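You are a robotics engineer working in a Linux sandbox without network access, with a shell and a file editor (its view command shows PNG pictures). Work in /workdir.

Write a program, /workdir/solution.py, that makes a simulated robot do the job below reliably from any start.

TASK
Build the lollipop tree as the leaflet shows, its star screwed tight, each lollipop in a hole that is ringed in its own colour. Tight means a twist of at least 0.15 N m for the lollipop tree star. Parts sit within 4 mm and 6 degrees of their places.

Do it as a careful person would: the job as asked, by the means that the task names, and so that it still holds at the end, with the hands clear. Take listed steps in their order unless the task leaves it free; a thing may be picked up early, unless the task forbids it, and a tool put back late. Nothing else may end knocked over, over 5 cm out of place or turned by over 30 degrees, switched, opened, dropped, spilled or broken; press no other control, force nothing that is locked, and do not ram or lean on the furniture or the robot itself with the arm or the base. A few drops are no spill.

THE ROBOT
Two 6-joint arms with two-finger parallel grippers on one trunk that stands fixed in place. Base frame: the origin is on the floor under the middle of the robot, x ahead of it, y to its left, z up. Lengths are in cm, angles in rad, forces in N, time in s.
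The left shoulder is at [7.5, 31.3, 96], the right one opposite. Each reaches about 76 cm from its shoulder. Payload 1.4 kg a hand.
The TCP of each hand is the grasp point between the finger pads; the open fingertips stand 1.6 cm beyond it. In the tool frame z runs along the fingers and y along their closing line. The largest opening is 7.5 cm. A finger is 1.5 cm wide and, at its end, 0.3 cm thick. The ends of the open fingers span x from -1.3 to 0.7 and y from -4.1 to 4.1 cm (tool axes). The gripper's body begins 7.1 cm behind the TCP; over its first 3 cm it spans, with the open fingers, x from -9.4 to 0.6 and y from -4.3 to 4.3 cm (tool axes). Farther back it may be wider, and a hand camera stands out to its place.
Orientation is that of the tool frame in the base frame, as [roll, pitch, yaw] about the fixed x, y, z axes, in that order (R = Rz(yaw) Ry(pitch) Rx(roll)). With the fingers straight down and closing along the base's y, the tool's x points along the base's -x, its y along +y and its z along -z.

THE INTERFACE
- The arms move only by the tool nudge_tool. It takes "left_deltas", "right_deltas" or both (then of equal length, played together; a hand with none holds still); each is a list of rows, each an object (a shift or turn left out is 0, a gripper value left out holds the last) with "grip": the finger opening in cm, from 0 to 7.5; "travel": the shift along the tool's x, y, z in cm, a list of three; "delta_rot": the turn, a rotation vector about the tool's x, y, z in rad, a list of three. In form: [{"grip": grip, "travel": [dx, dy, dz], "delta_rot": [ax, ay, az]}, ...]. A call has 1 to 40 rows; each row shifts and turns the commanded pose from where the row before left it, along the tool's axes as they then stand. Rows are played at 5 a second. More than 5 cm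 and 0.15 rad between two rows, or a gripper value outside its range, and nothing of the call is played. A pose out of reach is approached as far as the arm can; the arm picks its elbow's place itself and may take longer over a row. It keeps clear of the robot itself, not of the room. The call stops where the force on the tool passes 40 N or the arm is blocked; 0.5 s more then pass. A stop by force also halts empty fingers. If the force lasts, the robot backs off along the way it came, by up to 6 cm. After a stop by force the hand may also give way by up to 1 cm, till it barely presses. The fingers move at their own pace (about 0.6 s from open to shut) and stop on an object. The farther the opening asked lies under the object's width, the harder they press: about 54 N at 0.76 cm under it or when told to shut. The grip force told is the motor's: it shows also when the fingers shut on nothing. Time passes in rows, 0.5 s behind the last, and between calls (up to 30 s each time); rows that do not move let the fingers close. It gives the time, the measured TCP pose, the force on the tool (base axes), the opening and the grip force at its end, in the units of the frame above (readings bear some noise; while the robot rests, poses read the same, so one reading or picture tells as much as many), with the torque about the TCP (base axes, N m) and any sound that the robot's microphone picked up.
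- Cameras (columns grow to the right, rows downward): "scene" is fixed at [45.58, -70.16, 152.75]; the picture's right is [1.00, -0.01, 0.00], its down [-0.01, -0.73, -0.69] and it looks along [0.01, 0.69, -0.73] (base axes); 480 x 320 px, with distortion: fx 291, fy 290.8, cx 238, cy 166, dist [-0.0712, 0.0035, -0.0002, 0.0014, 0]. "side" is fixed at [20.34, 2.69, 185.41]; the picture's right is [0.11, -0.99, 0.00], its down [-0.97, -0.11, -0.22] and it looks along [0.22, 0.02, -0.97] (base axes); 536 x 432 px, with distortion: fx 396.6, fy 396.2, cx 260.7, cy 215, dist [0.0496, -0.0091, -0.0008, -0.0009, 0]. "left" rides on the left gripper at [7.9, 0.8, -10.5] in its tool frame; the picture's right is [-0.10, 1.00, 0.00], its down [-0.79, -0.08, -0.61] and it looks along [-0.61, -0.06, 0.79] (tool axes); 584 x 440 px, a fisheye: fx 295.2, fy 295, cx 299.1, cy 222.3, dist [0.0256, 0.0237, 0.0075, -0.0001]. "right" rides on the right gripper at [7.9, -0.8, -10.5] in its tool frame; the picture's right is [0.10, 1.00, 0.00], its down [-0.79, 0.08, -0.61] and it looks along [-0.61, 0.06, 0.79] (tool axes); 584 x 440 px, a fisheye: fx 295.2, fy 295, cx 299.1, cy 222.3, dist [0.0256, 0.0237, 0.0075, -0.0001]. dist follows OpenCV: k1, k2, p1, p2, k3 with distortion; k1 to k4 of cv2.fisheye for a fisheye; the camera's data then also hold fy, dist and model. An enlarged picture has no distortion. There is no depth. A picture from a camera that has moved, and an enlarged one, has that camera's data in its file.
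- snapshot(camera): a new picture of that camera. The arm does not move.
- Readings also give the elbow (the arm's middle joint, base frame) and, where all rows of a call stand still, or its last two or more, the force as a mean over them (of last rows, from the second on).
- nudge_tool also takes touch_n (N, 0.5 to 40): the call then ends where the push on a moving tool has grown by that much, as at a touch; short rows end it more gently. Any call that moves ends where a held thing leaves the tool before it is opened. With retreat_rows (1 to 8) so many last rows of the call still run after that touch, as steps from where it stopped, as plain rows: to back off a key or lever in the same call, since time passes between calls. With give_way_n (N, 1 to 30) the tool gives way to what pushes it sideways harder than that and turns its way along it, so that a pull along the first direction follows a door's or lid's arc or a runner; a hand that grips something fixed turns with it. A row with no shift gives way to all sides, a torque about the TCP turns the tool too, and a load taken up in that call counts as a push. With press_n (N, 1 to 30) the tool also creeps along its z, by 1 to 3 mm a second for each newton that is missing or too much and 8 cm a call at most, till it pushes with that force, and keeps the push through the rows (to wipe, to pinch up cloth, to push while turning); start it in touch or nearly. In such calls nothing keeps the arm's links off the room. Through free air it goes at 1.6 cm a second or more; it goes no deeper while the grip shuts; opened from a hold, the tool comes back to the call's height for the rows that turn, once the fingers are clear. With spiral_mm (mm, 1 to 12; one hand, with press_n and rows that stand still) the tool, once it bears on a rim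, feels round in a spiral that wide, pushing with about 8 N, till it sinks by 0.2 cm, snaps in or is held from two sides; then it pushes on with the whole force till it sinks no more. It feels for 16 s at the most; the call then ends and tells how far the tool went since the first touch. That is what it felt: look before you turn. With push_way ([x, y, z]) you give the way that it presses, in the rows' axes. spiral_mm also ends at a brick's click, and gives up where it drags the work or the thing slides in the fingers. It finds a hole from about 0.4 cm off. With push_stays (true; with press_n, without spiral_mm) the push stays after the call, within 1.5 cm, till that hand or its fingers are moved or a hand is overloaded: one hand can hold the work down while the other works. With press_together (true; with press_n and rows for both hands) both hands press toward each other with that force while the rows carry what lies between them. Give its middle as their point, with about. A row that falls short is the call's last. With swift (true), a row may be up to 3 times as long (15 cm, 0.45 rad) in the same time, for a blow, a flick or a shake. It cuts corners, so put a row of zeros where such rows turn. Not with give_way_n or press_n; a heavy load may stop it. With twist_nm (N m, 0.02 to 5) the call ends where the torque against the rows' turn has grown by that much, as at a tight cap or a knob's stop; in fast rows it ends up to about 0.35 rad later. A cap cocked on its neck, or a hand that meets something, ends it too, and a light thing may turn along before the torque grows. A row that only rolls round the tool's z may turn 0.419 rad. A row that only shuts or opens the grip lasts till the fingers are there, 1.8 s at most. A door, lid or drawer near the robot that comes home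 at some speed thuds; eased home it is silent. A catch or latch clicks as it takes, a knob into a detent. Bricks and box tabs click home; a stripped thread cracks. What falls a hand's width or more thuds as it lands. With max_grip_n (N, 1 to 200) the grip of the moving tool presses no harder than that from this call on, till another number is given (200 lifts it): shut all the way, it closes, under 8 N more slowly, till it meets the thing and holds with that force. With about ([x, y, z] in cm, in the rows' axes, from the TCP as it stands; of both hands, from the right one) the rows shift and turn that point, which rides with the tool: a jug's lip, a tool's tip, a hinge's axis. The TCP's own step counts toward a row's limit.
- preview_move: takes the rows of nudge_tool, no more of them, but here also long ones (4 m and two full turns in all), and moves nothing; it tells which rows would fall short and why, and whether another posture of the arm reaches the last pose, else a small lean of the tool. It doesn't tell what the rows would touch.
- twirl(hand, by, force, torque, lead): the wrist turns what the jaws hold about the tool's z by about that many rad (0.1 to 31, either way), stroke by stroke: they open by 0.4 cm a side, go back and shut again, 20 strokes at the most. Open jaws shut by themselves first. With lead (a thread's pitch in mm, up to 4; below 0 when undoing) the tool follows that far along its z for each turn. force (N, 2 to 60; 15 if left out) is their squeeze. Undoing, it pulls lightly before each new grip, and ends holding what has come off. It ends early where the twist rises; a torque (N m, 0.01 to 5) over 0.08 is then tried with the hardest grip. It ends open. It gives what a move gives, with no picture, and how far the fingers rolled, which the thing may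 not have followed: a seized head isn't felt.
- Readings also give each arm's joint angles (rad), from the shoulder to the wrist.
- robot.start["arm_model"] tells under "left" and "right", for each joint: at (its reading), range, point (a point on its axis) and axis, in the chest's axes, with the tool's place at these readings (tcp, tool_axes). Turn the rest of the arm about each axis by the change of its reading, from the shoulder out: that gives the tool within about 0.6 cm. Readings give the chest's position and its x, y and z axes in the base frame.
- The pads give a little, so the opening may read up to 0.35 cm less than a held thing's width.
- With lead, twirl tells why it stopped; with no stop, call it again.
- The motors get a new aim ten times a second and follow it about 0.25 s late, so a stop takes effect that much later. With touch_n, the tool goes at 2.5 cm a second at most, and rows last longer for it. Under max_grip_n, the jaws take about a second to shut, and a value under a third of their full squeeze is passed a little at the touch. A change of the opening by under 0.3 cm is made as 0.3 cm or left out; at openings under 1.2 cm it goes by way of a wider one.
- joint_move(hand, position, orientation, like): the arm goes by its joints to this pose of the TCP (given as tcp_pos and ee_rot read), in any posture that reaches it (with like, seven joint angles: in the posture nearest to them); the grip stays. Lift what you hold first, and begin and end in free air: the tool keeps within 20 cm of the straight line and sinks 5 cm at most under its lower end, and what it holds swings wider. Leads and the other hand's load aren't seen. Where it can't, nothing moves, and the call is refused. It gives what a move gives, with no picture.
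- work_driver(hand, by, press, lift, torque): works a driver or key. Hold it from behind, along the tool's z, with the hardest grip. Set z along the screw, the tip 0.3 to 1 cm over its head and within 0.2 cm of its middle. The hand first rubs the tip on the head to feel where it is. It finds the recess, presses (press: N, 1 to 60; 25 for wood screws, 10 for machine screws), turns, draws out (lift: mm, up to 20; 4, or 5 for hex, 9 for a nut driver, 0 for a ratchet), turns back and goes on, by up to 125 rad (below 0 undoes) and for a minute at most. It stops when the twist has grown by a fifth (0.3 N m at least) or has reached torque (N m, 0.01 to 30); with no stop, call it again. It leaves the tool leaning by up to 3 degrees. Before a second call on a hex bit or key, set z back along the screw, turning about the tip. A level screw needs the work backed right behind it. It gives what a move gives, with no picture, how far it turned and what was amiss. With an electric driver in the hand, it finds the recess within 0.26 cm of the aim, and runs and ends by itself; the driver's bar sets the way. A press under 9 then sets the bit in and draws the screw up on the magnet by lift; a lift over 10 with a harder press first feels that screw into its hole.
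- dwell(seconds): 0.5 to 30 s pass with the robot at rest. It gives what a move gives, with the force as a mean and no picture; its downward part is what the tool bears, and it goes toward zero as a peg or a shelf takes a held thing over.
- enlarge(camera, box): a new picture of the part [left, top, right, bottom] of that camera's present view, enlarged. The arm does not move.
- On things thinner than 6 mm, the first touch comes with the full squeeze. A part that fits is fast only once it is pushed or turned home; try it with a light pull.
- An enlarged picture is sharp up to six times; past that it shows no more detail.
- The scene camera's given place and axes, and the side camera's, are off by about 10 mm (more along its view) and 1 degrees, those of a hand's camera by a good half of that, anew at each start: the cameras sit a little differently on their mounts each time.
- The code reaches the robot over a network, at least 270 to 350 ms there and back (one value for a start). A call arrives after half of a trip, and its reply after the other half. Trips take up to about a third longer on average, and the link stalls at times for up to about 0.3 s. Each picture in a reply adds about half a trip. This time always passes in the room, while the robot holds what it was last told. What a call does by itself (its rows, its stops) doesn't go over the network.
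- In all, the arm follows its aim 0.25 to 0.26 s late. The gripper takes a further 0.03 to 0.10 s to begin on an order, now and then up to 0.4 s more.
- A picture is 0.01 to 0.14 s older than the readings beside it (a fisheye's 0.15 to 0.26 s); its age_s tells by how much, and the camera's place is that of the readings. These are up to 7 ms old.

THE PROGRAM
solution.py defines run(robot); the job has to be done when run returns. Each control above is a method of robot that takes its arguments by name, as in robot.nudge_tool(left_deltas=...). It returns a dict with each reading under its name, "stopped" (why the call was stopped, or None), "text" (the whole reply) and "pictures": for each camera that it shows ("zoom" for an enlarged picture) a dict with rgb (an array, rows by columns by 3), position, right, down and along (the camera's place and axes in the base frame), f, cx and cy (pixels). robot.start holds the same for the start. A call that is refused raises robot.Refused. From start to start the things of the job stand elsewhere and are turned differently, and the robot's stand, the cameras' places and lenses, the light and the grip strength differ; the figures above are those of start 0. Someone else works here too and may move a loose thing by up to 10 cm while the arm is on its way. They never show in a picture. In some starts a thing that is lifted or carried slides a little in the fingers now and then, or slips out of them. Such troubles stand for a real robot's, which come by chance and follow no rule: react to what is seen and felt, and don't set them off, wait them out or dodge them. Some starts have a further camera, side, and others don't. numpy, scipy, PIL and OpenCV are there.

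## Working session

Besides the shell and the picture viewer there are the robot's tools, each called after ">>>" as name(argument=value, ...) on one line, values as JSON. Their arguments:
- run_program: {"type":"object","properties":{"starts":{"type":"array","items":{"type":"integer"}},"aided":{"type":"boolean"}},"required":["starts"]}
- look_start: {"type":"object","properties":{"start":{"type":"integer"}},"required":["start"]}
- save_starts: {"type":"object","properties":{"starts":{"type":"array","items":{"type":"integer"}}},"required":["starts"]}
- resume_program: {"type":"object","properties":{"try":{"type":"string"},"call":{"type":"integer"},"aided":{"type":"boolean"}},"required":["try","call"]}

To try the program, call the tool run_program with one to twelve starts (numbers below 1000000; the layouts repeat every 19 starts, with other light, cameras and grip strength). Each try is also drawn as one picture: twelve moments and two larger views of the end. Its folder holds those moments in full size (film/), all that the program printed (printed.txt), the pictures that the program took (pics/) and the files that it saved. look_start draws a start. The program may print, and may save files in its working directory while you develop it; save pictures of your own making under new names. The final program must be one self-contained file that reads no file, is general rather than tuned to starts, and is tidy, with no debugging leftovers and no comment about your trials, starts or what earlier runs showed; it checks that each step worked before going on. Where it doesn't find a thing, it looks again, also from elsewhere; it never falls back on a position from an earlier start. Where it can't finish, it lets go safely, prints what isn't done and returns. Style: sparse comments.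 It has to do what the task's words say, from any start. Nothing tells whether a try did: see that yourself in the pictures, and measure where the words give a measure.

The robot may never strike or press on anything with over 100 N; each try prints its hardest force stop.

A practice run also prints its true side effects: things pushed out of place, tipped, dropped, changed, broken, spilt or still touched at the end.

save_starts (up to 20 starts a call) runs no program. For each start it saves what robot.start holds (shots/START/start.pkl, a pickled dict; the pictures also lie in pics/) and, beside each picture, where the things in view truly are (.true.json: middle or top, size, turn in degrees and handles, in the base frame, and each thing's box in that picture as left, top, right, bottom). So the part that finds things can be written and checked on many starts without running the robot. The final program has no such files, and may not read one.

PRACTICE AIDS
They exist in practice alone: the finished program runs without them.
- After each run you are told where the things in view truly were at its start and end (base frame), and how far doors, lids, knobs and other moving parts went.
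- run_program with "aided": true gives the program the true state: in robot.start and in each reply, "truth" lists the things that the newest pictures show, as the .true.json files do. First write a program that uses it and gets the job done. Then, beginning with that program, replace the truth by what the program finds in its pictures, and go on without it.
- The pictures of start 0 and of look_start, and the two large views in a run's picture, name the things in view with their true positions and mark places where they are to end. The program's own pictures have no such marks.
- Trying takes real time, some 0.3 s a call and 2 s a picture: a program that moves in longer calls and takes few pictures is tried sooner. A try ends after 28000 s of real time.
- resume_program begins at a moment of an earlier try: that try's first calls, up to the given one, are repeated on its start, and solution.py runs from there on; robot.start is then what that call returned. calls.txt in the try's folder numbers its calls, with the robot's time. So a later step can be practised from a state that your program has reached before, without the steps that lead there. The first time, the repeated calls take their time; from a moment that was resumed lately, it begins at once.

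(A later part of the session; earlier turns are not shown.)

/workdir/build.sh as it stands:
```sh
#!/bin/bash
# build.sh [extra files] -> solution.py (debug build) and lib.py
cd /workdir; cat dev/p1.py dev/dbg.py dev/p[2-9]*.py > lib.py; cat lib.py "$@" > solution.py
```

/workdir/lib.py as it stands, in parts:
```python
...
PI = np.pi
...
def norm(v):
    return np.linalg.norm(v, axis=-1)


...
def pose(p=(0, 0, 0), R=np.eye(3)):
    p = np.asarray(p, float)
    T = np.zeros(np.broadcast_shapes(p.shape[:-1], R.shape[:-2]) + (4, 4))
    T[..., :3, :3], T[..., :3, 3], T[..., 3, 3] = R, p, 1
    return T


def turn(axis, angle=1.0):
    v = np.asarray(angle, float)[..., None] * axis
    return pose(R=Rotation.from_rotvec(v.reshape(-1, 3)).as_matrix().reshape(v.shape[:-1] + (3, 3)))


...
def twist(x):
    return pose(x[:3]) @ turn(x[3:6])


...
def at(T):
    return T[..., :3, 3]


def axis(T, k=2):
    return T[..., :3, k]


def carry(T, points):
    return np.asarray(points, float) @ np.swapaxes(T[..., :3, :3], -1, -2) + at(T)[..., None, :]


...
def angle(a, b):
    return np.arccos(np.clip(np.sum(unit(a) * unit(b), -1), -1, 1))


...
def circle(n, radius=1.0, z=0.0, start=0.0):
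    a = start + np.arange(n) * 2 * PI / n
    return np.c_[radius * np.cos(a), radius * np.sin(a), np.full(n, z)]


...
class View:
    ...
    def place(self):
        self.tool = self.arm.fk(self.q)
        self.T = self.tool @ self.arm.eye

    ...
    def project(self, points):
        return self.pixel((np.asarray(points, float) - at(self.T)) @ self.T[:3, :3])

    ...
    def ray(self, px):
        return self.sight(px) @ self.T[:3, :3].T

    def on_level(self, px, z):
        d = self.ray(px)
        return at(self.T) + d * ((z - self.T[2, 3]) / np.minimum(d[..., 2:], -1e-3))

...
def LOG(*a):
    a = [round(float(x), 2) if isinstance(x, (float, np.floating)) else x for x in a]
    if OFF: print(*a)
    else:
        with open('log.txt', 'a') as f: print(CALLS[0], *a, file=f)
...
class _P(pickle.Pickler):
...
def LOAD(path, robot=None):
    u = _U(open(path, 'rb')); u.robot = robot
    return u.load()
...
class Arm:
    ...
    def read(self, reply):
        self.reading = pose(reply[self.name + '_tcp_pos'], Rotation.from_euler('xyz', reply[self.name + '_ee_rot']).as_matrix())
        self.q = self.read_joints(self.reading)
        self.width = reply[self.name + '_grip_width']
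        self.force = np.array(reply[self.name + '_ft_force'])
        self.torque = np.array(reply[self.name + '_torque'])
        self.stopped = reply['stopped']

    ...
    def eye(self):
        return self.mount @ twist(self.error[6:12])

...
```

View /workdir/a.png

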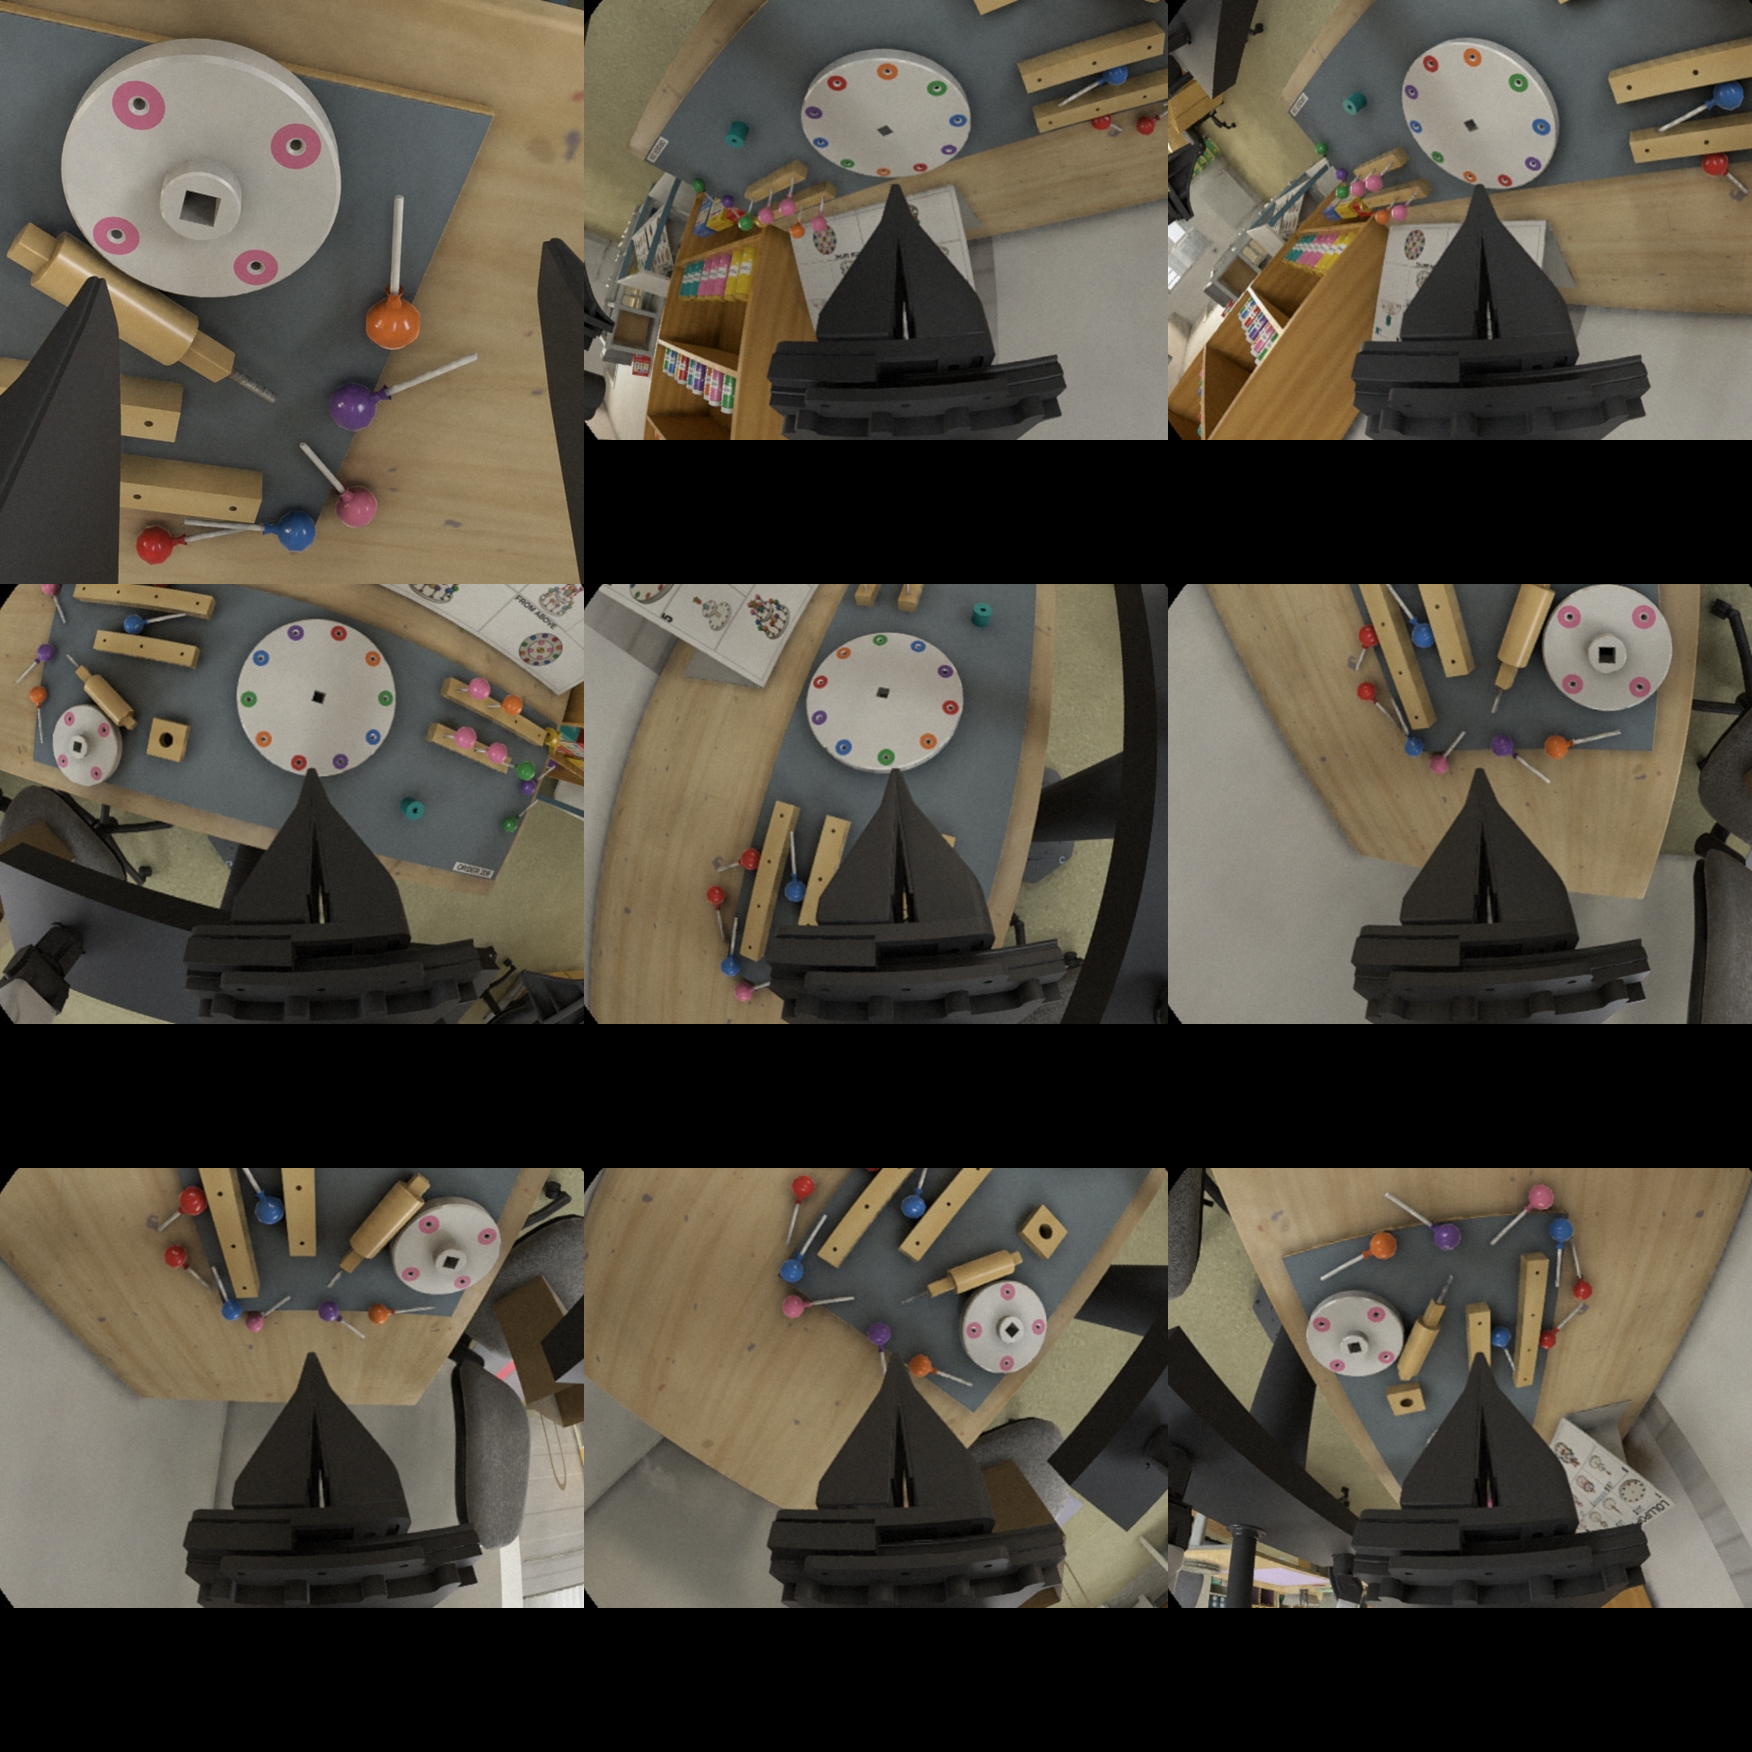

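>>> run_program(starts=[1,2,5,9,10,11,14,17], aided=true)

```text
start 1: the program ran to its end; ended at 110 s after 66 calls; force stops 0; side effects: none; picture: runs/010_start1/film.png
truly, at the start (base frame, cm): lollipop tree trunk middle [23.0, 31.3, 82.0], turned 64.0 degrees; lollipop tree upper tier middle [32.5, 38.0, 76.4], turned -90.0 degrees; lollipop tree bead middle [33.0, -11.0, 76.2], turned -90.0 degrees; red ball lollipop middle [47.7, 42.3, 76.2], turned -8.0 degrees; orange ball lollipop middle [51.6, -17.4, 79.3], turned -90.0 degrees; green ball lollipop middle [44.4, -23.6, 79.3], turned -90.0 degrees; blue ball lollipop middle [39.5, 25.4, 76.2], turned 0.0 degrees; purple ball lollipop middle [38.2, -32.6, 76.2], turned 22.0 degrees; red ball lollipop middle [69.5, 17.5, 74.9], turned 8.0 degrees; orange ball lollipop middle [42.1, 38.7, 76.2], turned 166.0 degrees; green ball lollipop middle [51.6, -29.4, 79.3], turned -90.0 degrees; blue ball lollipop middle [34.6, 48.2, 75.3], turned -178.0 degrees; purple ball lollipop middle [41.4, 49.4, 76.2], turned -76.0 degrees; pink ball lollipop middle [54.2, -36.4, 75.3], turned 85.0 degrees; pink ball lollipop middle [49.1, 47.6, 76.2], turned -118.0 degrees; pink ball lollipop middle [51.4, -11.4, 79.3], turned -90.0 degrees
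truly, at the end (base frame, cm): lollipop tree trunk middle [23.0, 31.3, 82.0], turned 64.0 degrees; lollipop tree upper tier middle [32.5, 38.0, 76.4], turned -90.0 degrees; lollipop tree bead middle [33.0, -11.0, 76.2], turned -90.0 degrees; red ball lollipop middle [47.7, 42.3, 76.2], turned -8.0 degrees; orange ball lollipop middle [51.6, -17.4, 79.3], turned -90.0 degrees; green ball lollipop middle [44.4, -23.6, 79.3], turned -90.0 degrees; blue ball lollipop middle [39.5, 25.4, 76.2], turned 0.0 degrees; purple ball lollipop middle [38.2, -32.6, 76.2], turned 22.0 degrees; red ball lollipop middle [69.5, 17.5, 74.9], turned 8.0 degrees; orange ball lollipop middle [42.1, 38.7, 76.2], turned 166.0 degrees; green ball lollipop middle [51.6, -29.4, 79.3], turned -90.0 degrees; blue ball lollipop middle [34.6, 48.2, 75.3], turned -178.0 degrees; purple ball lollipop middle [41.4, 49.4, 76.2], turned -76.0 degrees; pink ball lollipop middle [54.2, -36.4, 75.3], turned 85.0 degrees; pink ball lollipop middle [49.1, 47.6, 76.2], turned -118.0 degrees; pink ball lollipop middle [51.4, -11.4, 79.3], turned -90.0 degrees

start 2: the program ran to its end; ended at 107 s after 66 calls; force stops 0; side effects: none; picture: runs/010_start2/film.png
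truly, at the start (base frame, cm): lollipop tree trunk middle [37.3, 20.5, 82.9], turned -50.0 degrees; lollipop tree upper tier middle [43.3, 33.6, 76.4], turned 44.0 degrees; lollipop tree bead middle [43.0, -21.0, 76.2], turned -90.0 degrees; red ball lollipop middle [55.3, 40.5, 76.2], turned -40.0 degrees; orange ball lollipop middle [57.7, -46.1, 76.2], turned -113.0 degrees; green ball lollipop middle [54.4, -33.6, 79.3], turned -90.0 degrees; blue ball lollipop middle [66.7, 31.9, 76.2], turned -25.0 degrees; purple ball lollipop middle [66.6, -44.4, 76.2], turned -121.0 degrees; red ball lollipop middle [45.6, 19.9, 76.2], turned 46.0 degrees; orange ball lollipop middle [56.7, 19.1, 76.1], turned -172.0 degrees; green ball lollipop middle [61.6, -39.4, 79.3], turned -90.0 degrees; blue ball lollipop middle [61.6, 21.4, 79.3], turned -90.0 degrees; purple ball lollipop middle [54.6, 27.6, 79.3], turned -90.0 degrees; pink ball lollipop middle [54.6, -21.5, 79.3], turned -90.0 degrees; pink ball lollipop middle [60.5, 41.9, 76.2], turned 30.0 degrees; pink ball lollipop middle [61.4, -21.4, 79.3], turned -90.0 degrees
truly, at the end (base frame, cm): lollipop tree trunk middle [37.3, 20.5, 82.9], turned -50.0 degrees; lollipop tree upper tier middle [43.3, 33.6, 76.4], turned 44.0 degrees; lollipop tree bead middle [43.0, -21.0, 76.2], turned -90.0 degrees; red ball lollipop middle [55.3, 40.5, 76.2], turned -40.0 degrees; orange ball lollipop middle [57.7, -46.1, 76.2], turned -113.0 degrees; green ball lollipop middle [54.4, -33.6, 79.3], turned -90.0 degrees; blue ball lollipop middle [66.7, 31.9, 76.2], turned -25.0 degrees; purple ball lollipop middle [66.6, -44.4, 76.2], turned -121.0 degrees; red ball lollipop middle [45.6, 19.9, 76.2], turned 46.0 degrees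; orange ball lollipop middle [56.7, 19.1, 76.1], turned -172.0 degrees; green ball lollipop middle [61.6, -39.4, 79.3], turned -90.0 degrees; blue ball lollipop middle [61.6, 21.4, 79.3], turned -90.0 degrees; purple ball lollipop middle [54.6, 27.6, 79.3], turned -90.0 degrees; pink ball lollipop middle [54.6, -21.5, 79.3], turned -90.0 degrees; pink ball lollipop middle [60.5, 41.9, 76.2], turned 30.0 degrees; pink ball lollipop middle [61.4, -21.4, 79.3], turned -90.0 degrees

start 5: the program ran to its end; ended at 111 s after 66 calls; force stops 0; side effects: none; picture: runs/010_start5/film.png
truly, at the start (base frame, cm): lollipop tree trunk middle [65.4, 37.8, 75.5], turned -87.0 degrees; lollipop tree upper tier middle [32.7, 43.0, 76.4], turned 37.0 degrees; lollipop tree bead middle [33.0, -11.0, 76.2], turned -90.0 degrees; red ball lollipop middle [51.4, 43.4, 79.3], turned -90.0 degrees; orange ball lollipop middle [47.0, -32.6, 76.2], turned -90.0 degrees; green ball lollipop middle [31.0, -31.3, 76.2], turned -1.0 degrees; blue ball lollipop middle [37.1, 30.9, 76.2], turned 76.0 degrees; purple ball lollipop middle [52.2, -31.6, 76.2], turned 85.0 degrees; red ball lollipop middle [63.8, 26.7, 75.3], turned 144.0 degrees; orange ball lollipop middle [44.4, 31.4, 79.3], turned -90.0 degrees; green ball lollipop middle [39.6, -31.6, 76.2], turned 136.0 degrees; blue ball lollipop middle [45.8, 43.5, 76.2], turned -140.0 degrees; purple ball lollipop middle [57.5, 25.7, 75.3], turned 98.0 degrees; pink ball lollipop middle [44.6, -11.5, 79.3], turned -90.0 degrees; pink ball lollipop middle [47.8, 48.9, 75.3], turned 169.0 degrees; pink ball lollipop middle [51.4, -11.4, 79.3], turned -90.0 degrees
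truly, at the end (base frame, cm): lollipop tree trunk middle [65.4, 37.8, 75.5], turned -87.0 degrees; lollipop tree upper tier middle [32.7, 43.0, 76.4], turned 37.0 degrees; lollipop tree bead middle [33.0, -11.0, 76.2], turned -90.0 degrees; red ball lollipop middle [51.4, 43.4, 79.3], turned -90.0 degrees; orange ball lollipop middle [47.0, -32.6, 76.2], turned -90.0 degrees; green ball lollipop middle [31.0, -31.3, 76.2], turned -1.0 degrees; blue ball lollipop middle [37.1, 30.9, 76.2], turned 76.0 degrees; purple ball lollipop middle [52.2, -31.6, 76.2], turned 85.0 degrees; red ball lollipop middle [63.8, 26.7, 75.3], turned 144.0 degrees; orange ball lollipop middle [44.4, 31.4, 79.3], turned -90.0 degrees; green ball lollipop middle [39.6, -31.6, 76.2], turned 136.0 degrees; blue ball lollipop middle [45.8, 43.5, 76.2], turned -140.0 degrees; purple ball lollipop middle [57.5, 25.7, 75.3], turned 98.0 degrees; pink ball lollipop middle [44.6, -11.5, 79.3], turned -90.0 degrees; pink ball lollipop middle [47.8, 48.9, 75.3], turned 169.0 degrees; pink ball lollipop middle [51.4, -11.4, 79.3], turned -90.0 degrees

start 9: the program ran to its end; ended at 113 s after 66 calls; force stops 0; side effects: none; picture: runs/010_start9/film.png
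truly, at the start (base frame, cm): lollipop tree trunk middle [23.0, 20.5, 82.0], turned 106.0 degrees; lollipop tree upper tier middle [34.0, 33.2, 76.4], turned 164.0 degrees; lollipop tree bead middle [33.0, -16.0, 76.2], turned -90.0 degrees; red ball lollipop middle [45.0, 46.7, 75.3], turned 171.0 degrees; orange ball lollipop middle [51.6, -22.4, 79.3], turned -90.0 degrees; green ball lollipop middle [43.7, -37.5, 76.2], turned 87.0 degrees; blue ball lollipop middle [38.7, 21.4, 76.2], turned 9.0 degrees; purple ball lollipop middle [49.4, -39.3, 75.3], turned 1.0 degrees; red ball lollipop middle [54.7, 21.1, 76.2], turned 17.0 degrees; orange ball lollipop middle [44.4, 26.4, 79.3], turned -90.0 degrees; green ball lollipop middle [54.7, -37.2, 75.3], turned 82.0 degrees; blue ball lollipop middle [51.6, 26.4, 79.3], turned -90.0 degrees; purple ball lollipop middle [44.6, 32.6, 79.3], turned -90.0 degrees; pink ball lollipop middle [44.6, -16.5, 79.3], turned -90.0 degrees; pink ball lollipop middle [54.4, 60.8, 74.9], turned 175.0 degrees; pink ball lollipop middle [51.4, -16.4, 79.3], turned -90.0 degrees
truly, at the end (base frame, cm): lollipop tree trunk middle [23.0, 20.5, 82.0], turned 106.0 degrees; lollipop tree upper tier middle [34.0, 33.2, 76.4], turned 164.0 degrees; lollipop tree bead middle [33.0, -16.0, 76.2], turned -90.0 degrees; red ball lollipop middle [45.0, 46.7, 75.3], turned 171.0 degrees; orange ball lollipop middle [51.6, -22.4, 79.3], turned -90.0 degrees; green ball lollipop middle [43.7, -37.5, 76.2], turned 87.0 degrees; blue ball lollipop middle [38.7, 21.4, 76.2], turned 9.0 degrees; purple ball lollipop middle [49.4, -39.3, 75.3], turned 1.0 degrees; red ball lollipop middle [54.7, 21.1, 76.2], turned 17.0 degrees; orange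 ball lollipop middle [44.4, 26.4, 79.3], turned -90.0 degrees; green ball lollipop middle [54.7, -37.2, 75.3], turned 82.0 degrees; blue ball lollipop middle [51.6, 26.4, 79.3], turned -90.0 degrees; purple ball lollipop middle [44.6, 32.6, 79.3], turned -90.0 degrees; pink ball lollipop middle [44.6, -16.5, 79.3], turned -90.0 degrees; pink ball lollipop middle [54.4, 60.8, 74.9], turned 175.0 degrees; pink ball lollipop middle [51.4, -16.4, 79.3], turned -90.0 degrees

start 10: the program ran to its end; ended at 112 s after 66 calls; force stops 0; side effects: none; picture: runs/010_start10/film.png
truly, at the start (base frame, cm): lollipop tree trunk middle [34.5, 22.3, 82.9], turned 46.0 degrees; lollipop tree upper tier middle [34.4, 45.5, 76.4], turned -146.0 degrees; lollipop tree bead middle [28.0, -16.0, 76.2], turned -90.0 degrees; red ball lollipop middle [46.1, 41.6, 76.2], turned -122.0 degrees; orange ball lollipop middle [46.6, -22.4, 79.3], turned -90.0 degrees; green ball lollipop middle [42.5, -39.9, 75.3], turned 31.0 degrees; blue ball lollipop middle [39.6, 20.6, 79.3], turned -90.0 degrees; purple ball lollipop middle [46.6, -28.4, 79.3], turned -90.0 degrees; red ball lollipop middle [49.9, 23.3, 76.2], turned 9.0 degrees; orange ball lollipop middle [25.5, 34.3, 76.2], turned -95.0 degrees; green ball lollipop middle [46.6, -34.4, 79.3], turned -90.0 degrees; blue ball lollipop middle [31.9, 32.8, 76.2], turned -49.0 degrees; purple ball lollipop middle [36.8, 33.3, 76.2], turned 175.0 degrees; pink ball lollipop middle [39.6, -16.5, 79.3], turned -90.0 degrees; pink ball lollipop middle [46.6, 32.6, 79.3], turned -90.0 degrees; pink ball lollipop middle [46.4, -16.4, 79.3], turned -90.0 degrees
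truly, at the end (base frame, cm): lollipop tree trunk middle [34.5, 22.3, 82.9], turned 46.0 degrees; lollipop tree upper tier middle [34.4, 45.5, 76.4], turned -146.0 degrees; lollipop tree bead middle [28.0, -16.0, 76.2], turned -90.0 degrees; red ball lollipop middle [46.1, 41.6, 76.2], turned -122.0 degrees; orange ball lollipop middle [46.6, -22.4, 79.3], turned -90.0 degrees; green ball lollipop middle [42.5, -39.9, 75.3], turned 31.0 degrees; blue ball lollipop middle [39.6, 20.6, 79.3], turned -90.0 degrees; purple ball lollipop middle [46.6, -28.4, 79.3], turned -90.0 degrees; red ball lollipop middle [49.9, 23.3, 76.2], turned 9.0 degrees; orange ball lollipop middle [25.5, 34.3, 76.2], turned -95.0 degrees; green ball lollipop middle [46.6, -34.4, 79.3], turned -90.0 degrees; blue ball lollipop middle [31.9, 32.8, 76.2], turned -49.0 degrees; purple ball lollipop middle [36.8, 33.3, 76.2], turned 175.0 degrees; pink ball lollipop middle [39.6, -16.5, 79.3], turned -90.0 degrees; pink ball lollipop middle [46.6, 32.6, 79.3], turned -90.0 degrees; pink ball lollipop middle [46.4, -16.4, 79.3], turned -90.0 degrees

start 11: the program ran to its end; ended at 113 s after 66 calls; force stops 0; side effects: none; picture: runs/010_start11/film.png
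truly, at the start (base frame, cm): lollipop tree trunk middle [34.1, 30.5, 77.2], turned -54.0 degrees; lollipop tree upper tier middle [28.3, 36.0, 76.4], turned 21.0 degrees; lollipop tree bead middle [33.0, -16.0, 76.2], turned -90.0 degrees; red ball lollipop middle [44.4, 50.7, 75.3], turned -79.0 degrees; orange ball lollipop middle [39.2, -38.3, 76.2], turned -91.0 degrees; green ball lollipop middle [44.4, -28.6, 79.3], turned -90.0 degrees; blue ball lollipop middle [38.4, 25.3, 75.8], turned 75.0 degrees; purple ball lollipop middle [51.6, -28.4, 79.3], turned -90.0 degrees; red ball lollipop middle [25.4, 23.7, 76.2], turned 161.0 degrees; orange ball lollipop middle [49.0, 21.8, 76.7], turned 14.0 degrees; green ball lollipop middle [50.1, -40.3, 76.2], turned -145.0 degrees; blue ball lollipop middle [46.8, 26.7, 75.8], turned 172.0 degrees; purple ball lollipop middle [44.0, 37.6, 76.2], turned 139.0 degrees; pink ball lollipop middle [44.6, -16.5, 79.3], turned -90.0 degrees; pink ball lollipop middle [51.6, 32.6, 79.3], turned -90.0 degrees; pink ball lollipop middle [51.4, -16.4, 79.3], turned -90.0 degrees
truly, at the end (base frame, cm): lollipop tree trunk middle [34.1, 30.5, 77.2], turned -54.0 degrees; lollipop tree upper tier middle [28.3, 36.0, 76.4], turned 21.0 degrees; lollipop tree bead middle [33.0, -16.0, 76.2], turned -90.0 degrees; red ball lollipop middle [44.4, 50.7, 75.3], turned -79.0 degrees; orange ball lollipop middle [39.2, -38.3, 76.2], turned -91.0 degrees; green ball lollipop middle [44.4, -28.6, 79.3], turned -90.0 degrees; blue ball lollipop middle [38.4, 25.3, 75.8], turned 75.0 degrees; purple ball lollipop middle [51.6, -28.4, 79.3], turned -90.0 degrees; red ball lollipop middle [25.4, 23.7, 76.2], turned 161.0 degrees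; orange ball lollipop middle [49.0, 21.8, 76.7], turned 14.0 degrees; green ball lollipop middle [50.1, -40.3, 76.2], turned -145.0 degrees; blue ball lollipop middle [46.8, 26.7, 75.8], turned 172.0 degrees; purple ball lollipop middle [44.0, 37.6, 76.2], turned 139.0 degrees; pink ball lollipop middle [44.6, -16.5, 79.3], turned -90.0 degrees; pink ball lollipop middle [51.6, 32.6, 79.3], turned -90.0 degrees; pink ball lollipop middle [51.4, -16.4, 79.3], turned -90.0 degrees

start 14: the program ran to its end; ended at 103 s after 66 calls; force stops 0; side effects: none; picture: runs/010_start14/film.png
truly, at the start (base frame, cm): lollipop tree trunk middle [39.4, 37.8, 76.4], turned -180.0 degrees; lollipop tree upper tier middle [32.4, 46.1, 76.4], turned 135.0 degrees; lollipop tree bead middle [38.0, -11.0, 76.2], turned -90.0 degrees; red ball lollipop middle [58.1, 55.1, 75.3], turned -111.0 degrees; orange ball lollipop middle [56.6, -17.4, 79.3], turned -90.0 degrees; green ball lollipop middle [49.4, -23.6, 79.3], turned -90.0 degrees; blue ball lollipop middle [64.7, 24.2, 75.3], turned 38.0 degrees; purple ball lollipop middle [48.3, -31.8, 76.2], turned 107.0 degrees; red ball lollipop middle [64.4, 31.0, 75.3], turned -7.0 degrees; orange ball lollipop middle [47.6, 39.0, 76.2], turned -55.0 degrees; green ball lollipop middle [56.4, -33.0, 76.2], turned 94.0 degrees; blue ball lollipop middle [51.7, 48.0, 76.2], turned -74.0 degrees; purple ball lollipop middle [53.6, 35.9, 76.2], turned -14.0 degrees; pink ball lollipop middle [49.6, -11.5, 79.3], turned -90.0 degrees; pink ball lollipop middle [33.2, 33.6, 76.2], turned -157.0 degrees; pink ball lollipop middle [56.4, -11.4, 79.3], turned -90.0 degrees
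truly, at the end (base frame, cm): lollipop tree trunk middle [39.4, 37.8, 76.4], turned -180.0 degrees; lollipop tree upper tier middle [32.4, 46.1, 76.4], turned 135.0 degrees; lollipop tree bead middle [38.0, -11.0, 76.2], turned -90.0 degrees; red ball lollipop middle [58.1, 55.1, 75.3], turned -111.0 degrees; orange ball lollipop middle [56.6, -17.4, 79.3], turned -90.0 degrees; green ball lollipop middle [49.4, -23.6, 79.3], turned -90.0 degrees; blue ball lollipop middle [64.7, 24.2, 75.3], turned 38.0 degrees; purple ball lollipop middle [48.3, -31.8, 76.2], turned 107.0 degrees; red ball lollipop middle [64.4, 31.0, 75.3], turned -7.0 degrees; orange ball lollipop middle [47.6, 39.0, 76.2], turned -55.0 degrees; green ball lollipop middle [56.4, -33.0, 76.2], turned 94.0 degrees; blue ball lollipop middle [51.7, 48.0, 76.2], turned -74.0 degrees; purple ball lollipop middle [53.6, 35.9, 76.2], turned -14.0 degrees; pink ball lollipop middle [49.6, -11.5, 79.3], turned -90.0 degrees; pink ball lollipop middle [33.2, 33.6, 76.2], turned -157.0 degrees; pink ball lollipop middle [56.4, -11.4, 79.3], turned -90.0 degrees

start 17: the program ran to its end; ended at 110 s after 66 calls; force stops 0; side effects: none; picture: runs/010_start17/film.png
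truly, at the start (base frame, cm): lollipop tree trunk middle [33.0, 25.0, 83.0], turned -90.0 degrees; lollipop tree upper tier middle [30.2, 39.4, 76.4], turned -97.0 degrees; lollipop tree bead middle [33.0, -11.0, 76.2], turned -90.0 degrees; red ball lollipop middle [49.6, 43.8, 76.2], turned 177.0 degrees; orange ball lollipop middle [51.6, -17.4, 79.3], turned -90.0 degrees; green ball lollipop middle [59.3, -38.3, 72.5], turned -27.0 degrees; blue ball lollipop middle [37.5, 28.5, 76.2], turned 178.0 degrees; purple ball lollipop middle [44.1, -31.4, 76.2], turned 163.0 degrees; red ball lollipop middle [56.4, 34.2, 76.2], turned -169.0 degrees; orange ball lollipop middle [41.0, 43.4, 76.2], turned 109.0 degrees; green ball lollipop middle [51.6, -29.4, 79.3], turned -90.0 degrees; blue ball lollipop middle [47.4, 38.6, 76.2], turned -168.0 degrees; purple ball lollipop middle [48.2, 51.5, 75.3], turned 110.0 degrees; pink ball lollipop middle [44.6, -11.5, 79.3], turned -90.0 degrees; pink ball lollipop middle [40.1, 51.1, 75.3], turned 139.0 degrees; pink ball lollipop middle [51.4, -11.4, 79.3], turned -90.0 degrees
truly, at the end (base frame, cm): lollipop tree trunk middle [33.0, 25.0, 83.0], turned -90.0 degrees; lollipop tree upper tier middle [30.2, 39.4, 76.4], turned -97.0 degrees; lollipop tree bead middle [33.0, -11.0, 76.2], turned -90.0 degrees; red ball lollipop middle [49.6, 43.8, 76.2], turned 177.0 degrees; orange ball lollipop middle [51.6, -17.4, 79.3], turned -90.0 degrees; green ball lollipop middle [59.3, -38.3, 72.5], turned -27.0 degrees; blue ball lollipop middle [37.5, 28.5, 76.2], turned 178.0 degrees; purple ball lollipop middle [44.1, -31.4, 76.2], turned 163.0 degrees; red ball lollipop middle [56.4, 34.2, 76.2], turned -169.0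 degrees; orange ball lollipop middle [41.0, 43.4, 76.2], turned 109.0 degrees; green ball lollipop middle [51.6, -29.4, 79.3], turned -90.0 degrees; blue ball lollipop middle [47.4, 38.6, 76.2], turned -168.0 degrees; purple ball lollipop middle [48.2, 51.5, 75.3], turned 110.0 degrees; pink ball lollipop middle [44.6, -11.5, 79.3], turned -90.0 degrees; pink ball lollipop middle [40.1, 51.1, 75.3], turned 139.0 degrees; pink ball lollipop middle [51.4, -11.4, 79.3], turned -90.0 degrees
```

```bash
cd /workdir; cat > t.py <<'E'
import os,glob;os.environ['OFF']='1';exec(open('lib.py').read())
from PIL import Image
ims=[]
for s in(1,5,10):
    A,V,tr,B=LOAD(f'runs/010_start{s}/V.pkl')
    for a in A[:1]:
        vs=[v for t,v in V if v.arm is a and t!='tips']
        M=np.max([v.rgb for v in vs],0)
        ims.append(cv2.resize(M[150:370,180:440],None,fx=2.2,fy=2.2))
        print(a.mount[:3,3],[v.width for t,v in V if v.arm is a][:3])
z=[]
for s in(1,5,10):
    A,V,tr,B=LOAD(f'runs/010_start{s}/V.pkl')
    z.append(cv2.resize([v for t,v in V if t=='tips'][1].rgb,(ims[0].shape[1],)*2))
Image.fromarray(np.vstack([np.hstack(ims),np.hstack(z)])).save('a.png')
E
python t.py
```

```text
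[  7.92   0.84 -10.49] [7.51, 0.0, 0.0]
[  7.91   0.82 -10.48] [7.5, 0.0, 0.0]
[  7.89   0.83 -10.46] [7.52, 0.0, 0.0]
```

View /workdir/a.png

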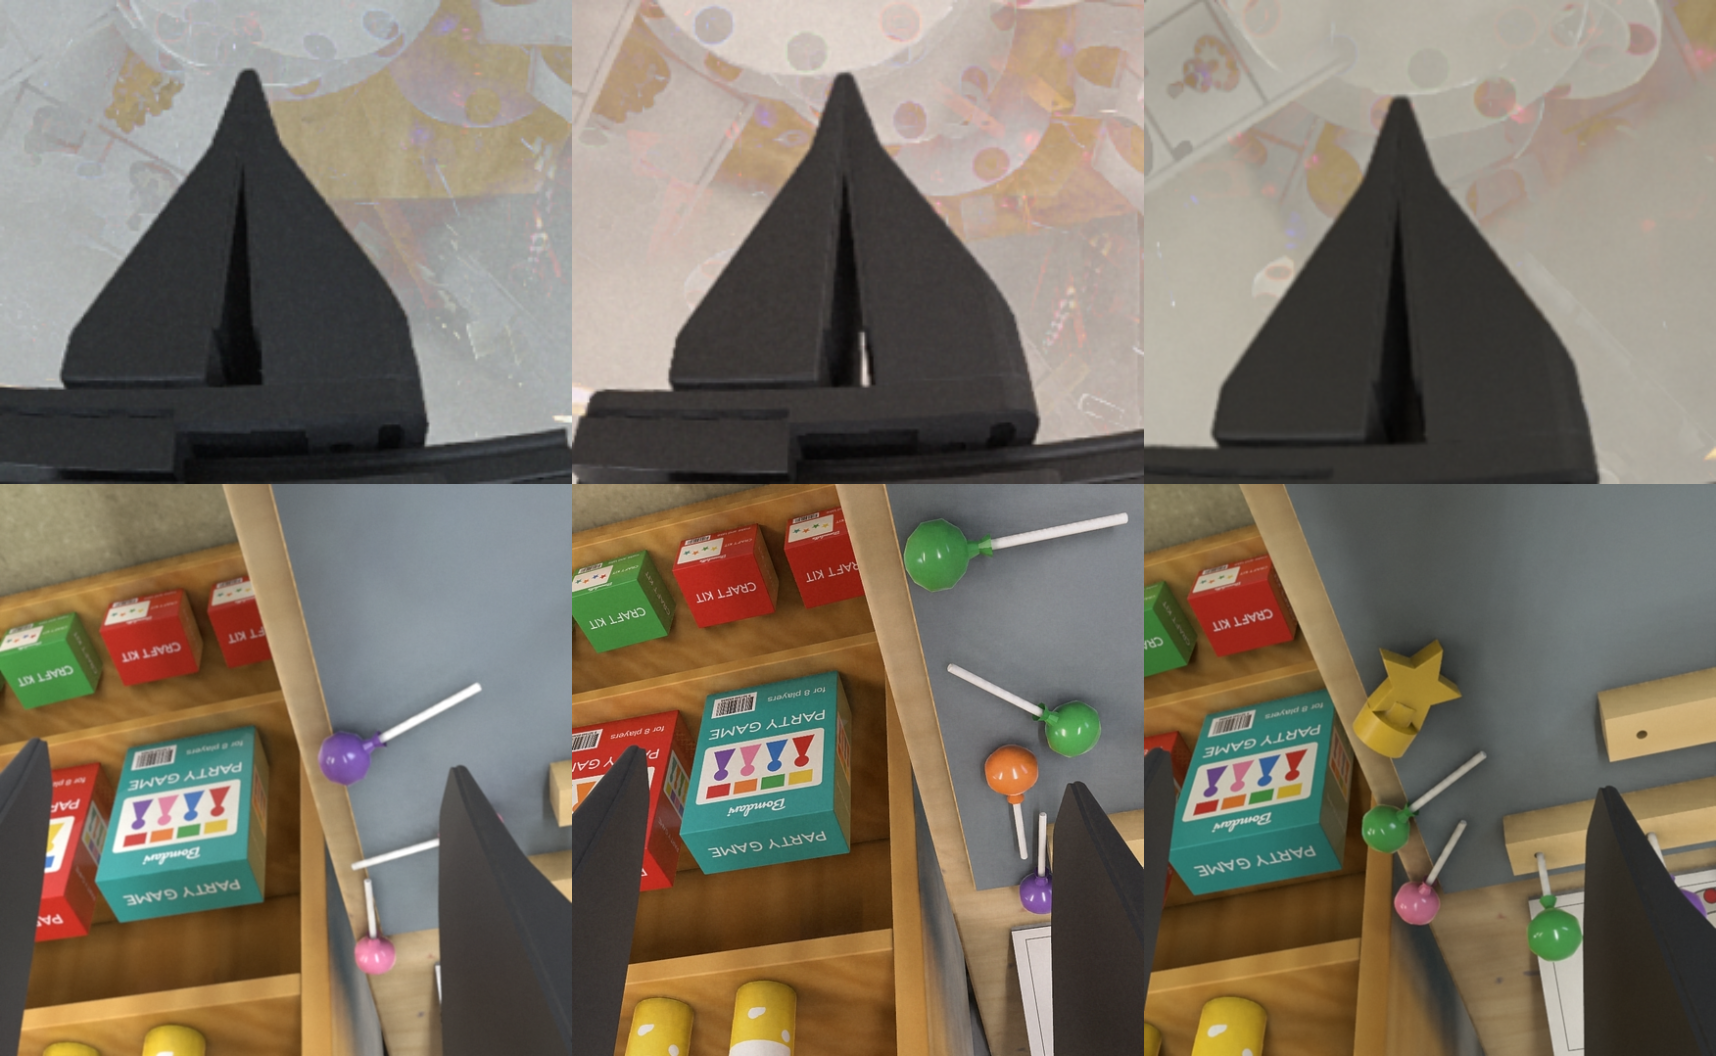

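```bash
cd /workdir; cat > dev/p2.py <<'E'


# ---------------------------------------------------------------- the base's rings, and calibration on them

RING_INK = {'red': (0.84, 0.34, 0.32), 'orange': (0.98, 0.57, 0.33), 'green': (0.39, 0.69, 0.40),
            'blue': (0.34, 0.53, 0.85), 'purple': (0.53, 0.40, 0.70), 'pink': (0.95, 0.52, 0.66)}
BASE_HOLES = circle(10, 8.8)


def blobs(mask, least):
    count, labels, stats, _ = cv2.connectedComponentsWithStats(mask.astype(np.uint8))
    for k in range(1, count):
        x, y, w, h, area = stats[k]
        if area >= least and x > 1 and y > 1 and x + w < mask.shape[1] - 1 and y + h < mask.shape[0] - 1:
            window = np.s_[y - 2:y + h + 2, x - 2:x + w + 2]
            yield window, labels[window] == k


def ring_marks(view, size):
    """Centre, colour name and surrounding white of coloured rings that are at most size pixels wide."""
    paper = cv2.morphologyEx(view.smooth, cv2.MORPH_CLOSE, np.ones((int(size) | 1,) * 2, np.uint8))
    ratio = view.smooth / cv2.blur(paper, (5, 5))
    ink = np.ptp(ratio, axis=-1)
    marks = []
    for window, blob in blobs(ink > 0.15, 12):
        strength = np.percentile(ink[window][blob], 85)
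        colour = np.median(ratio[window][blob & (ink[window] > 0.8 * strength)], axis=0)
        white = np.median(paper[window][blob], axis=0)
        disc = np.zeros(blob.shape, np.uint8)
        cv2.fillConvexPoly(disc, cv2.convexHull(np.argwhere(blob)[:, ::-1]), 1)
        weight = np.maximum(np.clip(ink[window] / strength, 0, 1) * ndimage.binary_dilation(disc), ndimage.binary_erosion(disc, iterations=2))
        hue = {name: angle(np.log(colour) - np.log(colour).mean(), np.log(c) - np.log(c).mean()) for name, c in RING_INK.items()}
        if strength > 0.2 and colour.max() > 0.5 and white.min() > 0.62 * white.max() and blob.sum() > 0.5 * disc.sum():
            marks.append((np.array(ndimage.center_of_mass(weight))[::-1] + [window[1].start, window[0].start], hue, white))
    return marks


def spot_base(view):
    """The base's pose as this view has it, with the pixels and colours of the rings it shows, or None."""
    marks = [m for m in ring_marks(view, 31) if view.ray(m[0])[2] < -0.25]
    if len(marks) < 7:
        return None
    px = np.array([m[0] for m in marks])
    floor = (view.on_level(px, view.T[2, 3] - 1) - at(view.T)) @ [1, 1j, 0]
    model = BASE_HOLES @ [1, 1j, 0]
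    i, j = np.nonzero(~np.eye(len(px), dtype=bool))
    scale = (floor[j] - floor[i]) / (model[3] - model[0])
    gap = np.abs((floor[i, None] + scale[:, None] * (model - model[0]))[..., None] - floor) / (np.abs(scale)[:, None, None] + 1e-9)
    best = np.argmax(np.maximum(1.5 - gap.min(2), 0).sum(1) * (np.abs(scale) > 1 / 60) * (np.abs(scale) < 1 / 10))
    middle = (floor[i[best]] - scale[best] * model[0]) / np.abs(scale[best])
    T = pose(at(view.T) + [middle.real, middle.imag, -1 / np.abs(scale[best])]) @ turn(Z, np.angle(scale[best]))
    match, seen = gap[best].argmin(1), gap[best].min(1) < 1.5
    for limit in (3, 1.2, 0.9):
        if seen.sum() < 7:
            return None
        miss = lambda x: (view.project(carry(T @ twist(x), BASE_HOLES[seen])) - px[match[seen]]).ravel()
        T = T @ twist(least_squares(miss, np.zeros(6), loss='soft_l1', f_scale=0.3).x)
        gap = norm(view.project(carry(T, BASE_HOLES))[:, None] - px)
        match, seen = gap.argmin(1), gap.min(1) < limit
    if seen.sum() < 7 or axis(T)[2] < 0.95:
        return None
    return T, {k: marks[match[k]] for k in np.flatnonzero(seen)}


def calibrate(arms, views):
    """Fits joint offsets, camera mounts and the base's pose to the rings seen. Gives that pose and the rings' colours."""
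    spots = [(v, s) for v in views for s in [spot_base(v)] if s]
    middle = np.median([at(T) for _, (T, _) in spots], axis=0)
    yaws = np.array([np.arctan2(T[1, 0], T[0, 0]) for _, (T, _) in spots])
    yaw = np.angle(np.exp(10j * yaws).sum()) / 10
    sights, hues = [], [[] for _ in BASE_HOLES]
    for (view, (_, marks)), own in zip(spots, yaws):
        holes = (np.array(list(marks)) + round((own - yaw) * 5 / PI)) % 10
        sights.append((view, holes, np.array([m[0] for m in marks.values()])))
        for hole, mark in zip(holes, marks.values()):
            hues[hole].append(list(mark[1].values())[:5])
    prior = np.r_[[0.03] * 6, [0.7] * 3, [0.01] * 3, [0.25] * 3]

    def miss(x):
        for k, arm in enumerate(arms):
            arm.error = x[4 + 15 * k:19 + 15 * k] * prior
        out = []
        for view, holes, px in sights:
            view.place()
            out.append((view.project(carry(pose(x[:3]) @ turn(Z, x[3]), BASE_HOLES[holes])) - px).ravel())
        return np.concatenate(out + [x[4:]])

    x = least_squares(miss, np.r_[middle, yaw, np.zeros(15 * len(arms))]).x
    LOG('calibration', len(spots), np.sqrt(np.mean(miss(x)[:-15 * len(arms)] ** 2)), x[:4])  #D
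    miss(x)
    for arm in arms:
        arm.white = np.median([m[2] for v, (_, marks) in spots if v.arm is arm for m in marks.values()], axis=0)
    for view in views:
        view.place()
    return pose(x[:3]) @ turn(Z, x[3]), [list(RING_INK)[np.argmin(np.median(h, axis=0))] for h in hues]
E
./build.sh; cat > t.py <<'E'
import os,glob;os.environ['OFF']='1';exec(open('lib.py').read())
out={}
for f in sorted(glob.glob('runs/009*/V.pkl')+glob.glob('runs/010*/V.pkl')):
    A,V,tr,B=LOAD(f);t0=time.time()
    vs=[v for t,v in V if t!='tips']
    print(f,''.join('%x'%(len(s[1]) if s else 0) for s in map(spot_base,vs)))
    T,col=calibrate(A,vs)
    print(''.join(c[0] for c in col),round(time.time()-t0,1))
    for a in A: print(' ',np.degrees(a.error[:6]),a.error[6:9],np.degrees(a.error[9:12]),a.error[12:],a.white)
    with open('cal%s.pkl'%f.split('start')[1].split('/')[0],'wb') as g:_P(g).dump((A,V,tr,T))
E
python t.py; mkdir -p cal; mv cal*.pkl cal/
```

```text
runs/009_start0/V.pkl 778a8aa7a0000078898aa9900000
calibration 18 0.45 [48.76  3.26 77.2   0.02]
rpbgorpbgo 10.5
  [ 2.04  0.48 -0.27  1.98  0.58 -0.22] [-0.47  0.29  0.29] [-0.21 -0.36 -0.22] [ 0.06 -0.13 -0.11] [171.79 163.52 154.32]
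  [ 0.89  0.41 -0.09 -2.13  0.36  2.61] [-0.4   0.13  0.73] [-0.44 -0.37  0.15] [-0.06  0.13  0.11] [192.01 182.11 169.7 ]
runs/010_start1/V.pkl 7aa7889a90000087787a87900000
calibration 18 0.57 [43.42  7.15 76.81  0.  ]
rpbgorpbgo 10.4
  [ 0.74  0.59  0.29  0.08 -0.7   3.61] [ 0.48  0.5  -0.21] [-0.22 -0.54  0.  ] [ 0.01 -0.21 -0.03] [170.48 172.24 173.97]
  [-0.42  1.03  0.31 -0.07 -0.29  1.08] [ 0.85  0.39 -0.56] [0.26 0.08 0.06] [-0.01  0.21  0.03] [187.06 185.   183.11]
runs/010_start10/V.pkl 9a9aaa9890000079aa8999a00000
calibration 18 0.46 [39.28  1.51 76.84 -0.01]
rpbgorpbgo 11.4
  [-1.05  0.61  0.14 -3.55  0.41  1.3 ] [-0.2   0.03  0.34] [0.51 0.24 0.41] [-0.06  0.11  0.14] [159.56 152.49 141.62]
  [-1.99  0.42  0.3  -0.39  1.2   1.51] [ 0.98 -0.26  0.39] [-0.22 -0.03  0.01] [ 0.06 -0.11 -0.14] [155.6  149.74 140.19]
runs/010_start11/V.pkl 78808a8a80000079899a8a807000
calibration 18 0.51 [44.22  2.96 76.7   0.01]
rpbgorpbgo 9.7
  [ 0.95  0.33  0.91 -1.54  1.21  0.69] [0.08 0.11 0.17] [-0.68  0.14  0.19] [ 0.02  0.18 -0.01] [186.62 184.89 183.79]
  [ 0.1   0.72  0.21 -3.59  2.    3.49] [ 0.35 -0.   -0.82] [-0.36  0.45  0.78] [-0.02 -0.18  0.01] [167.52 160.15 154.07]
runs/010_start14/V.pkl 0780a9aa800080878980a9800000
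calibration 16 0.56 [46.73  8.17 77.86  0.04]
rpbgorpbgo 7.6
  [ 1.67  0.08  0.21  6.1   0.25 -0.54] [-0.62  0.03  0.04] [-0.11  0.04  0.07] [ 0.05  0.   -0.13] [165.4  161.76 160.03]
  [ 0.91  0.13 -0.13  1.8   1.82 -3.64] [ 0.31  0.16 -0.99] [-0.33  0.64 -0.07] [-0.05 -0.    0.13] [228.66 227.26 228.63]
runs/010_start17/V.pkl 8a9aa898a00000799a9887900000
calibration 18 0.49 [43.69  6.69 76.88 -0.  ]
rpbgorpbgo 11.4
  [-0.26  0.37  0.33 -1.23  0.75 -2.71] [ 0.29  0.31 -2.01] [ 0.18  0.1  -0.36] [-0.03 -0.09 -0.04] [184.01 186.25 185.45]
  [-1.16  0.88  0.57 -0.08  0.52 -2.24] [ 0.21  0.75 -0.65] [-0.14 -0.13 -0.45] [0.03 0.09 0.04] [215.73 210.74 209.99]
runs/010_start2/V.pkl 9988aa99a000000889797a900800
calibration 18 0.56 [53.96 -4.31 76.73 -0.03]
rpbgorpbgo 7.8
  [-1.25  0.26  0.55 -3.67  0.59 -0.28] [-0.05 -0.29  0.58] [-0.56  0.34  0.23] [-0.05 -0.1   0.33] [202.3  190.17 182.86]
  [-1.15  0.99 -0.51  0.89 -1.74  1.96] [ 0.32 -0.08  0.19] [ 0.22 -0.2   0.06] [ 0.05  0.1  -0.33] [189.02 183.62 171.37]
runs/010_start5/V.pkl 89a77909a0000088789799a07000
calibration 18 0.54 [42.99  8.99 76.76  0.04]
rpbgorpbgo 10.2
  [ 3.25 -0.03  1.42  3.25  1.72 -3.54] [-0.19  0.49 -0.27] [ 0.24 -0.16 -0.59] [ 0.1  -0.06 -0.17] [204.28 188.63 182.56]
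  [ 1.91  0.95  0.18 -3.73  0.93  1.52] [ 0.23 -0.1   0.08] [-0.29 -0.05  0.13] [-0.1   0.06  0.17] [193.31 178.43 173.47]
runs/010_start9/V.pkl aaa98aaa900070088889aa800000
calibration 18 0.4 [42.71  1.44 76.91 -0.01]
rpbgorpbgo 9.7
  [-0.81  0.74  0.2   0.06 -0.23  0.59] [-0.34  0.44  0.37] [-0.62 -0.1   0.08] [-0.06  0.09  0.04] [197.08 188.07 189.99]
  [-1.99  0.2   0.94  2.59  1.89  0.3 ] [0.78 0.35 0.68] [-0.18  0.03 -0.08] [ 0.06 -0.09 -0.04] [177.12 169.76 168.24]
```

```bash
cd /workdir; cat > t.py <<'E'
import os,glob;os.environ['OFF']='1';exec(open('lib.py').read())
from PIL import Image
BX={0:48,1:43,2:53,3:48,4:48,5:43,6:38,7:48,8:38,9:43,10:38,11:43,13:48,14:48,15:48,16:43,17:43,18:43}
A,V,tr,T=LOAD('cal/cal5.pkl');print(tr[0],tr[4])
W=T@pose([-43,-7,-77.2])
ims=[]
for t,v in V:
    if t!='far':continue
    im=cv2.resize(v.rgb,None,fx=1,fy=1).copy()
    for x in tr:
        p=v.project(carry(W,[x['centre']]))[0];cv2.circle(im,tuple(int(k) for k in p),2,(255,255,0),-1)
    ims.append(im[:300])
Image.fromarray(np.vstack([np.hstack(ims[0:3]),np.hstack(ims[5:8])])).save('a.png')
E
python t.py
```

```text
{'name': 'lollipop tree trunk', 'centre': [65.4, 37.8, 75.5], 'size': [3.0, 3.0, 16.0], 'yaw': -87.0, 'tilt': 90, 'foot_top_z': [73.4, 77.6]} {'name': 'orange ball lollipop', 'centre': [47.0, -32.6, 76.2], 'size': [2.7, 2.6, 8.8], 'yaw': -90.0, 'tilt': 90, 'foot_top_z': [74.9, 77.5]}
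```

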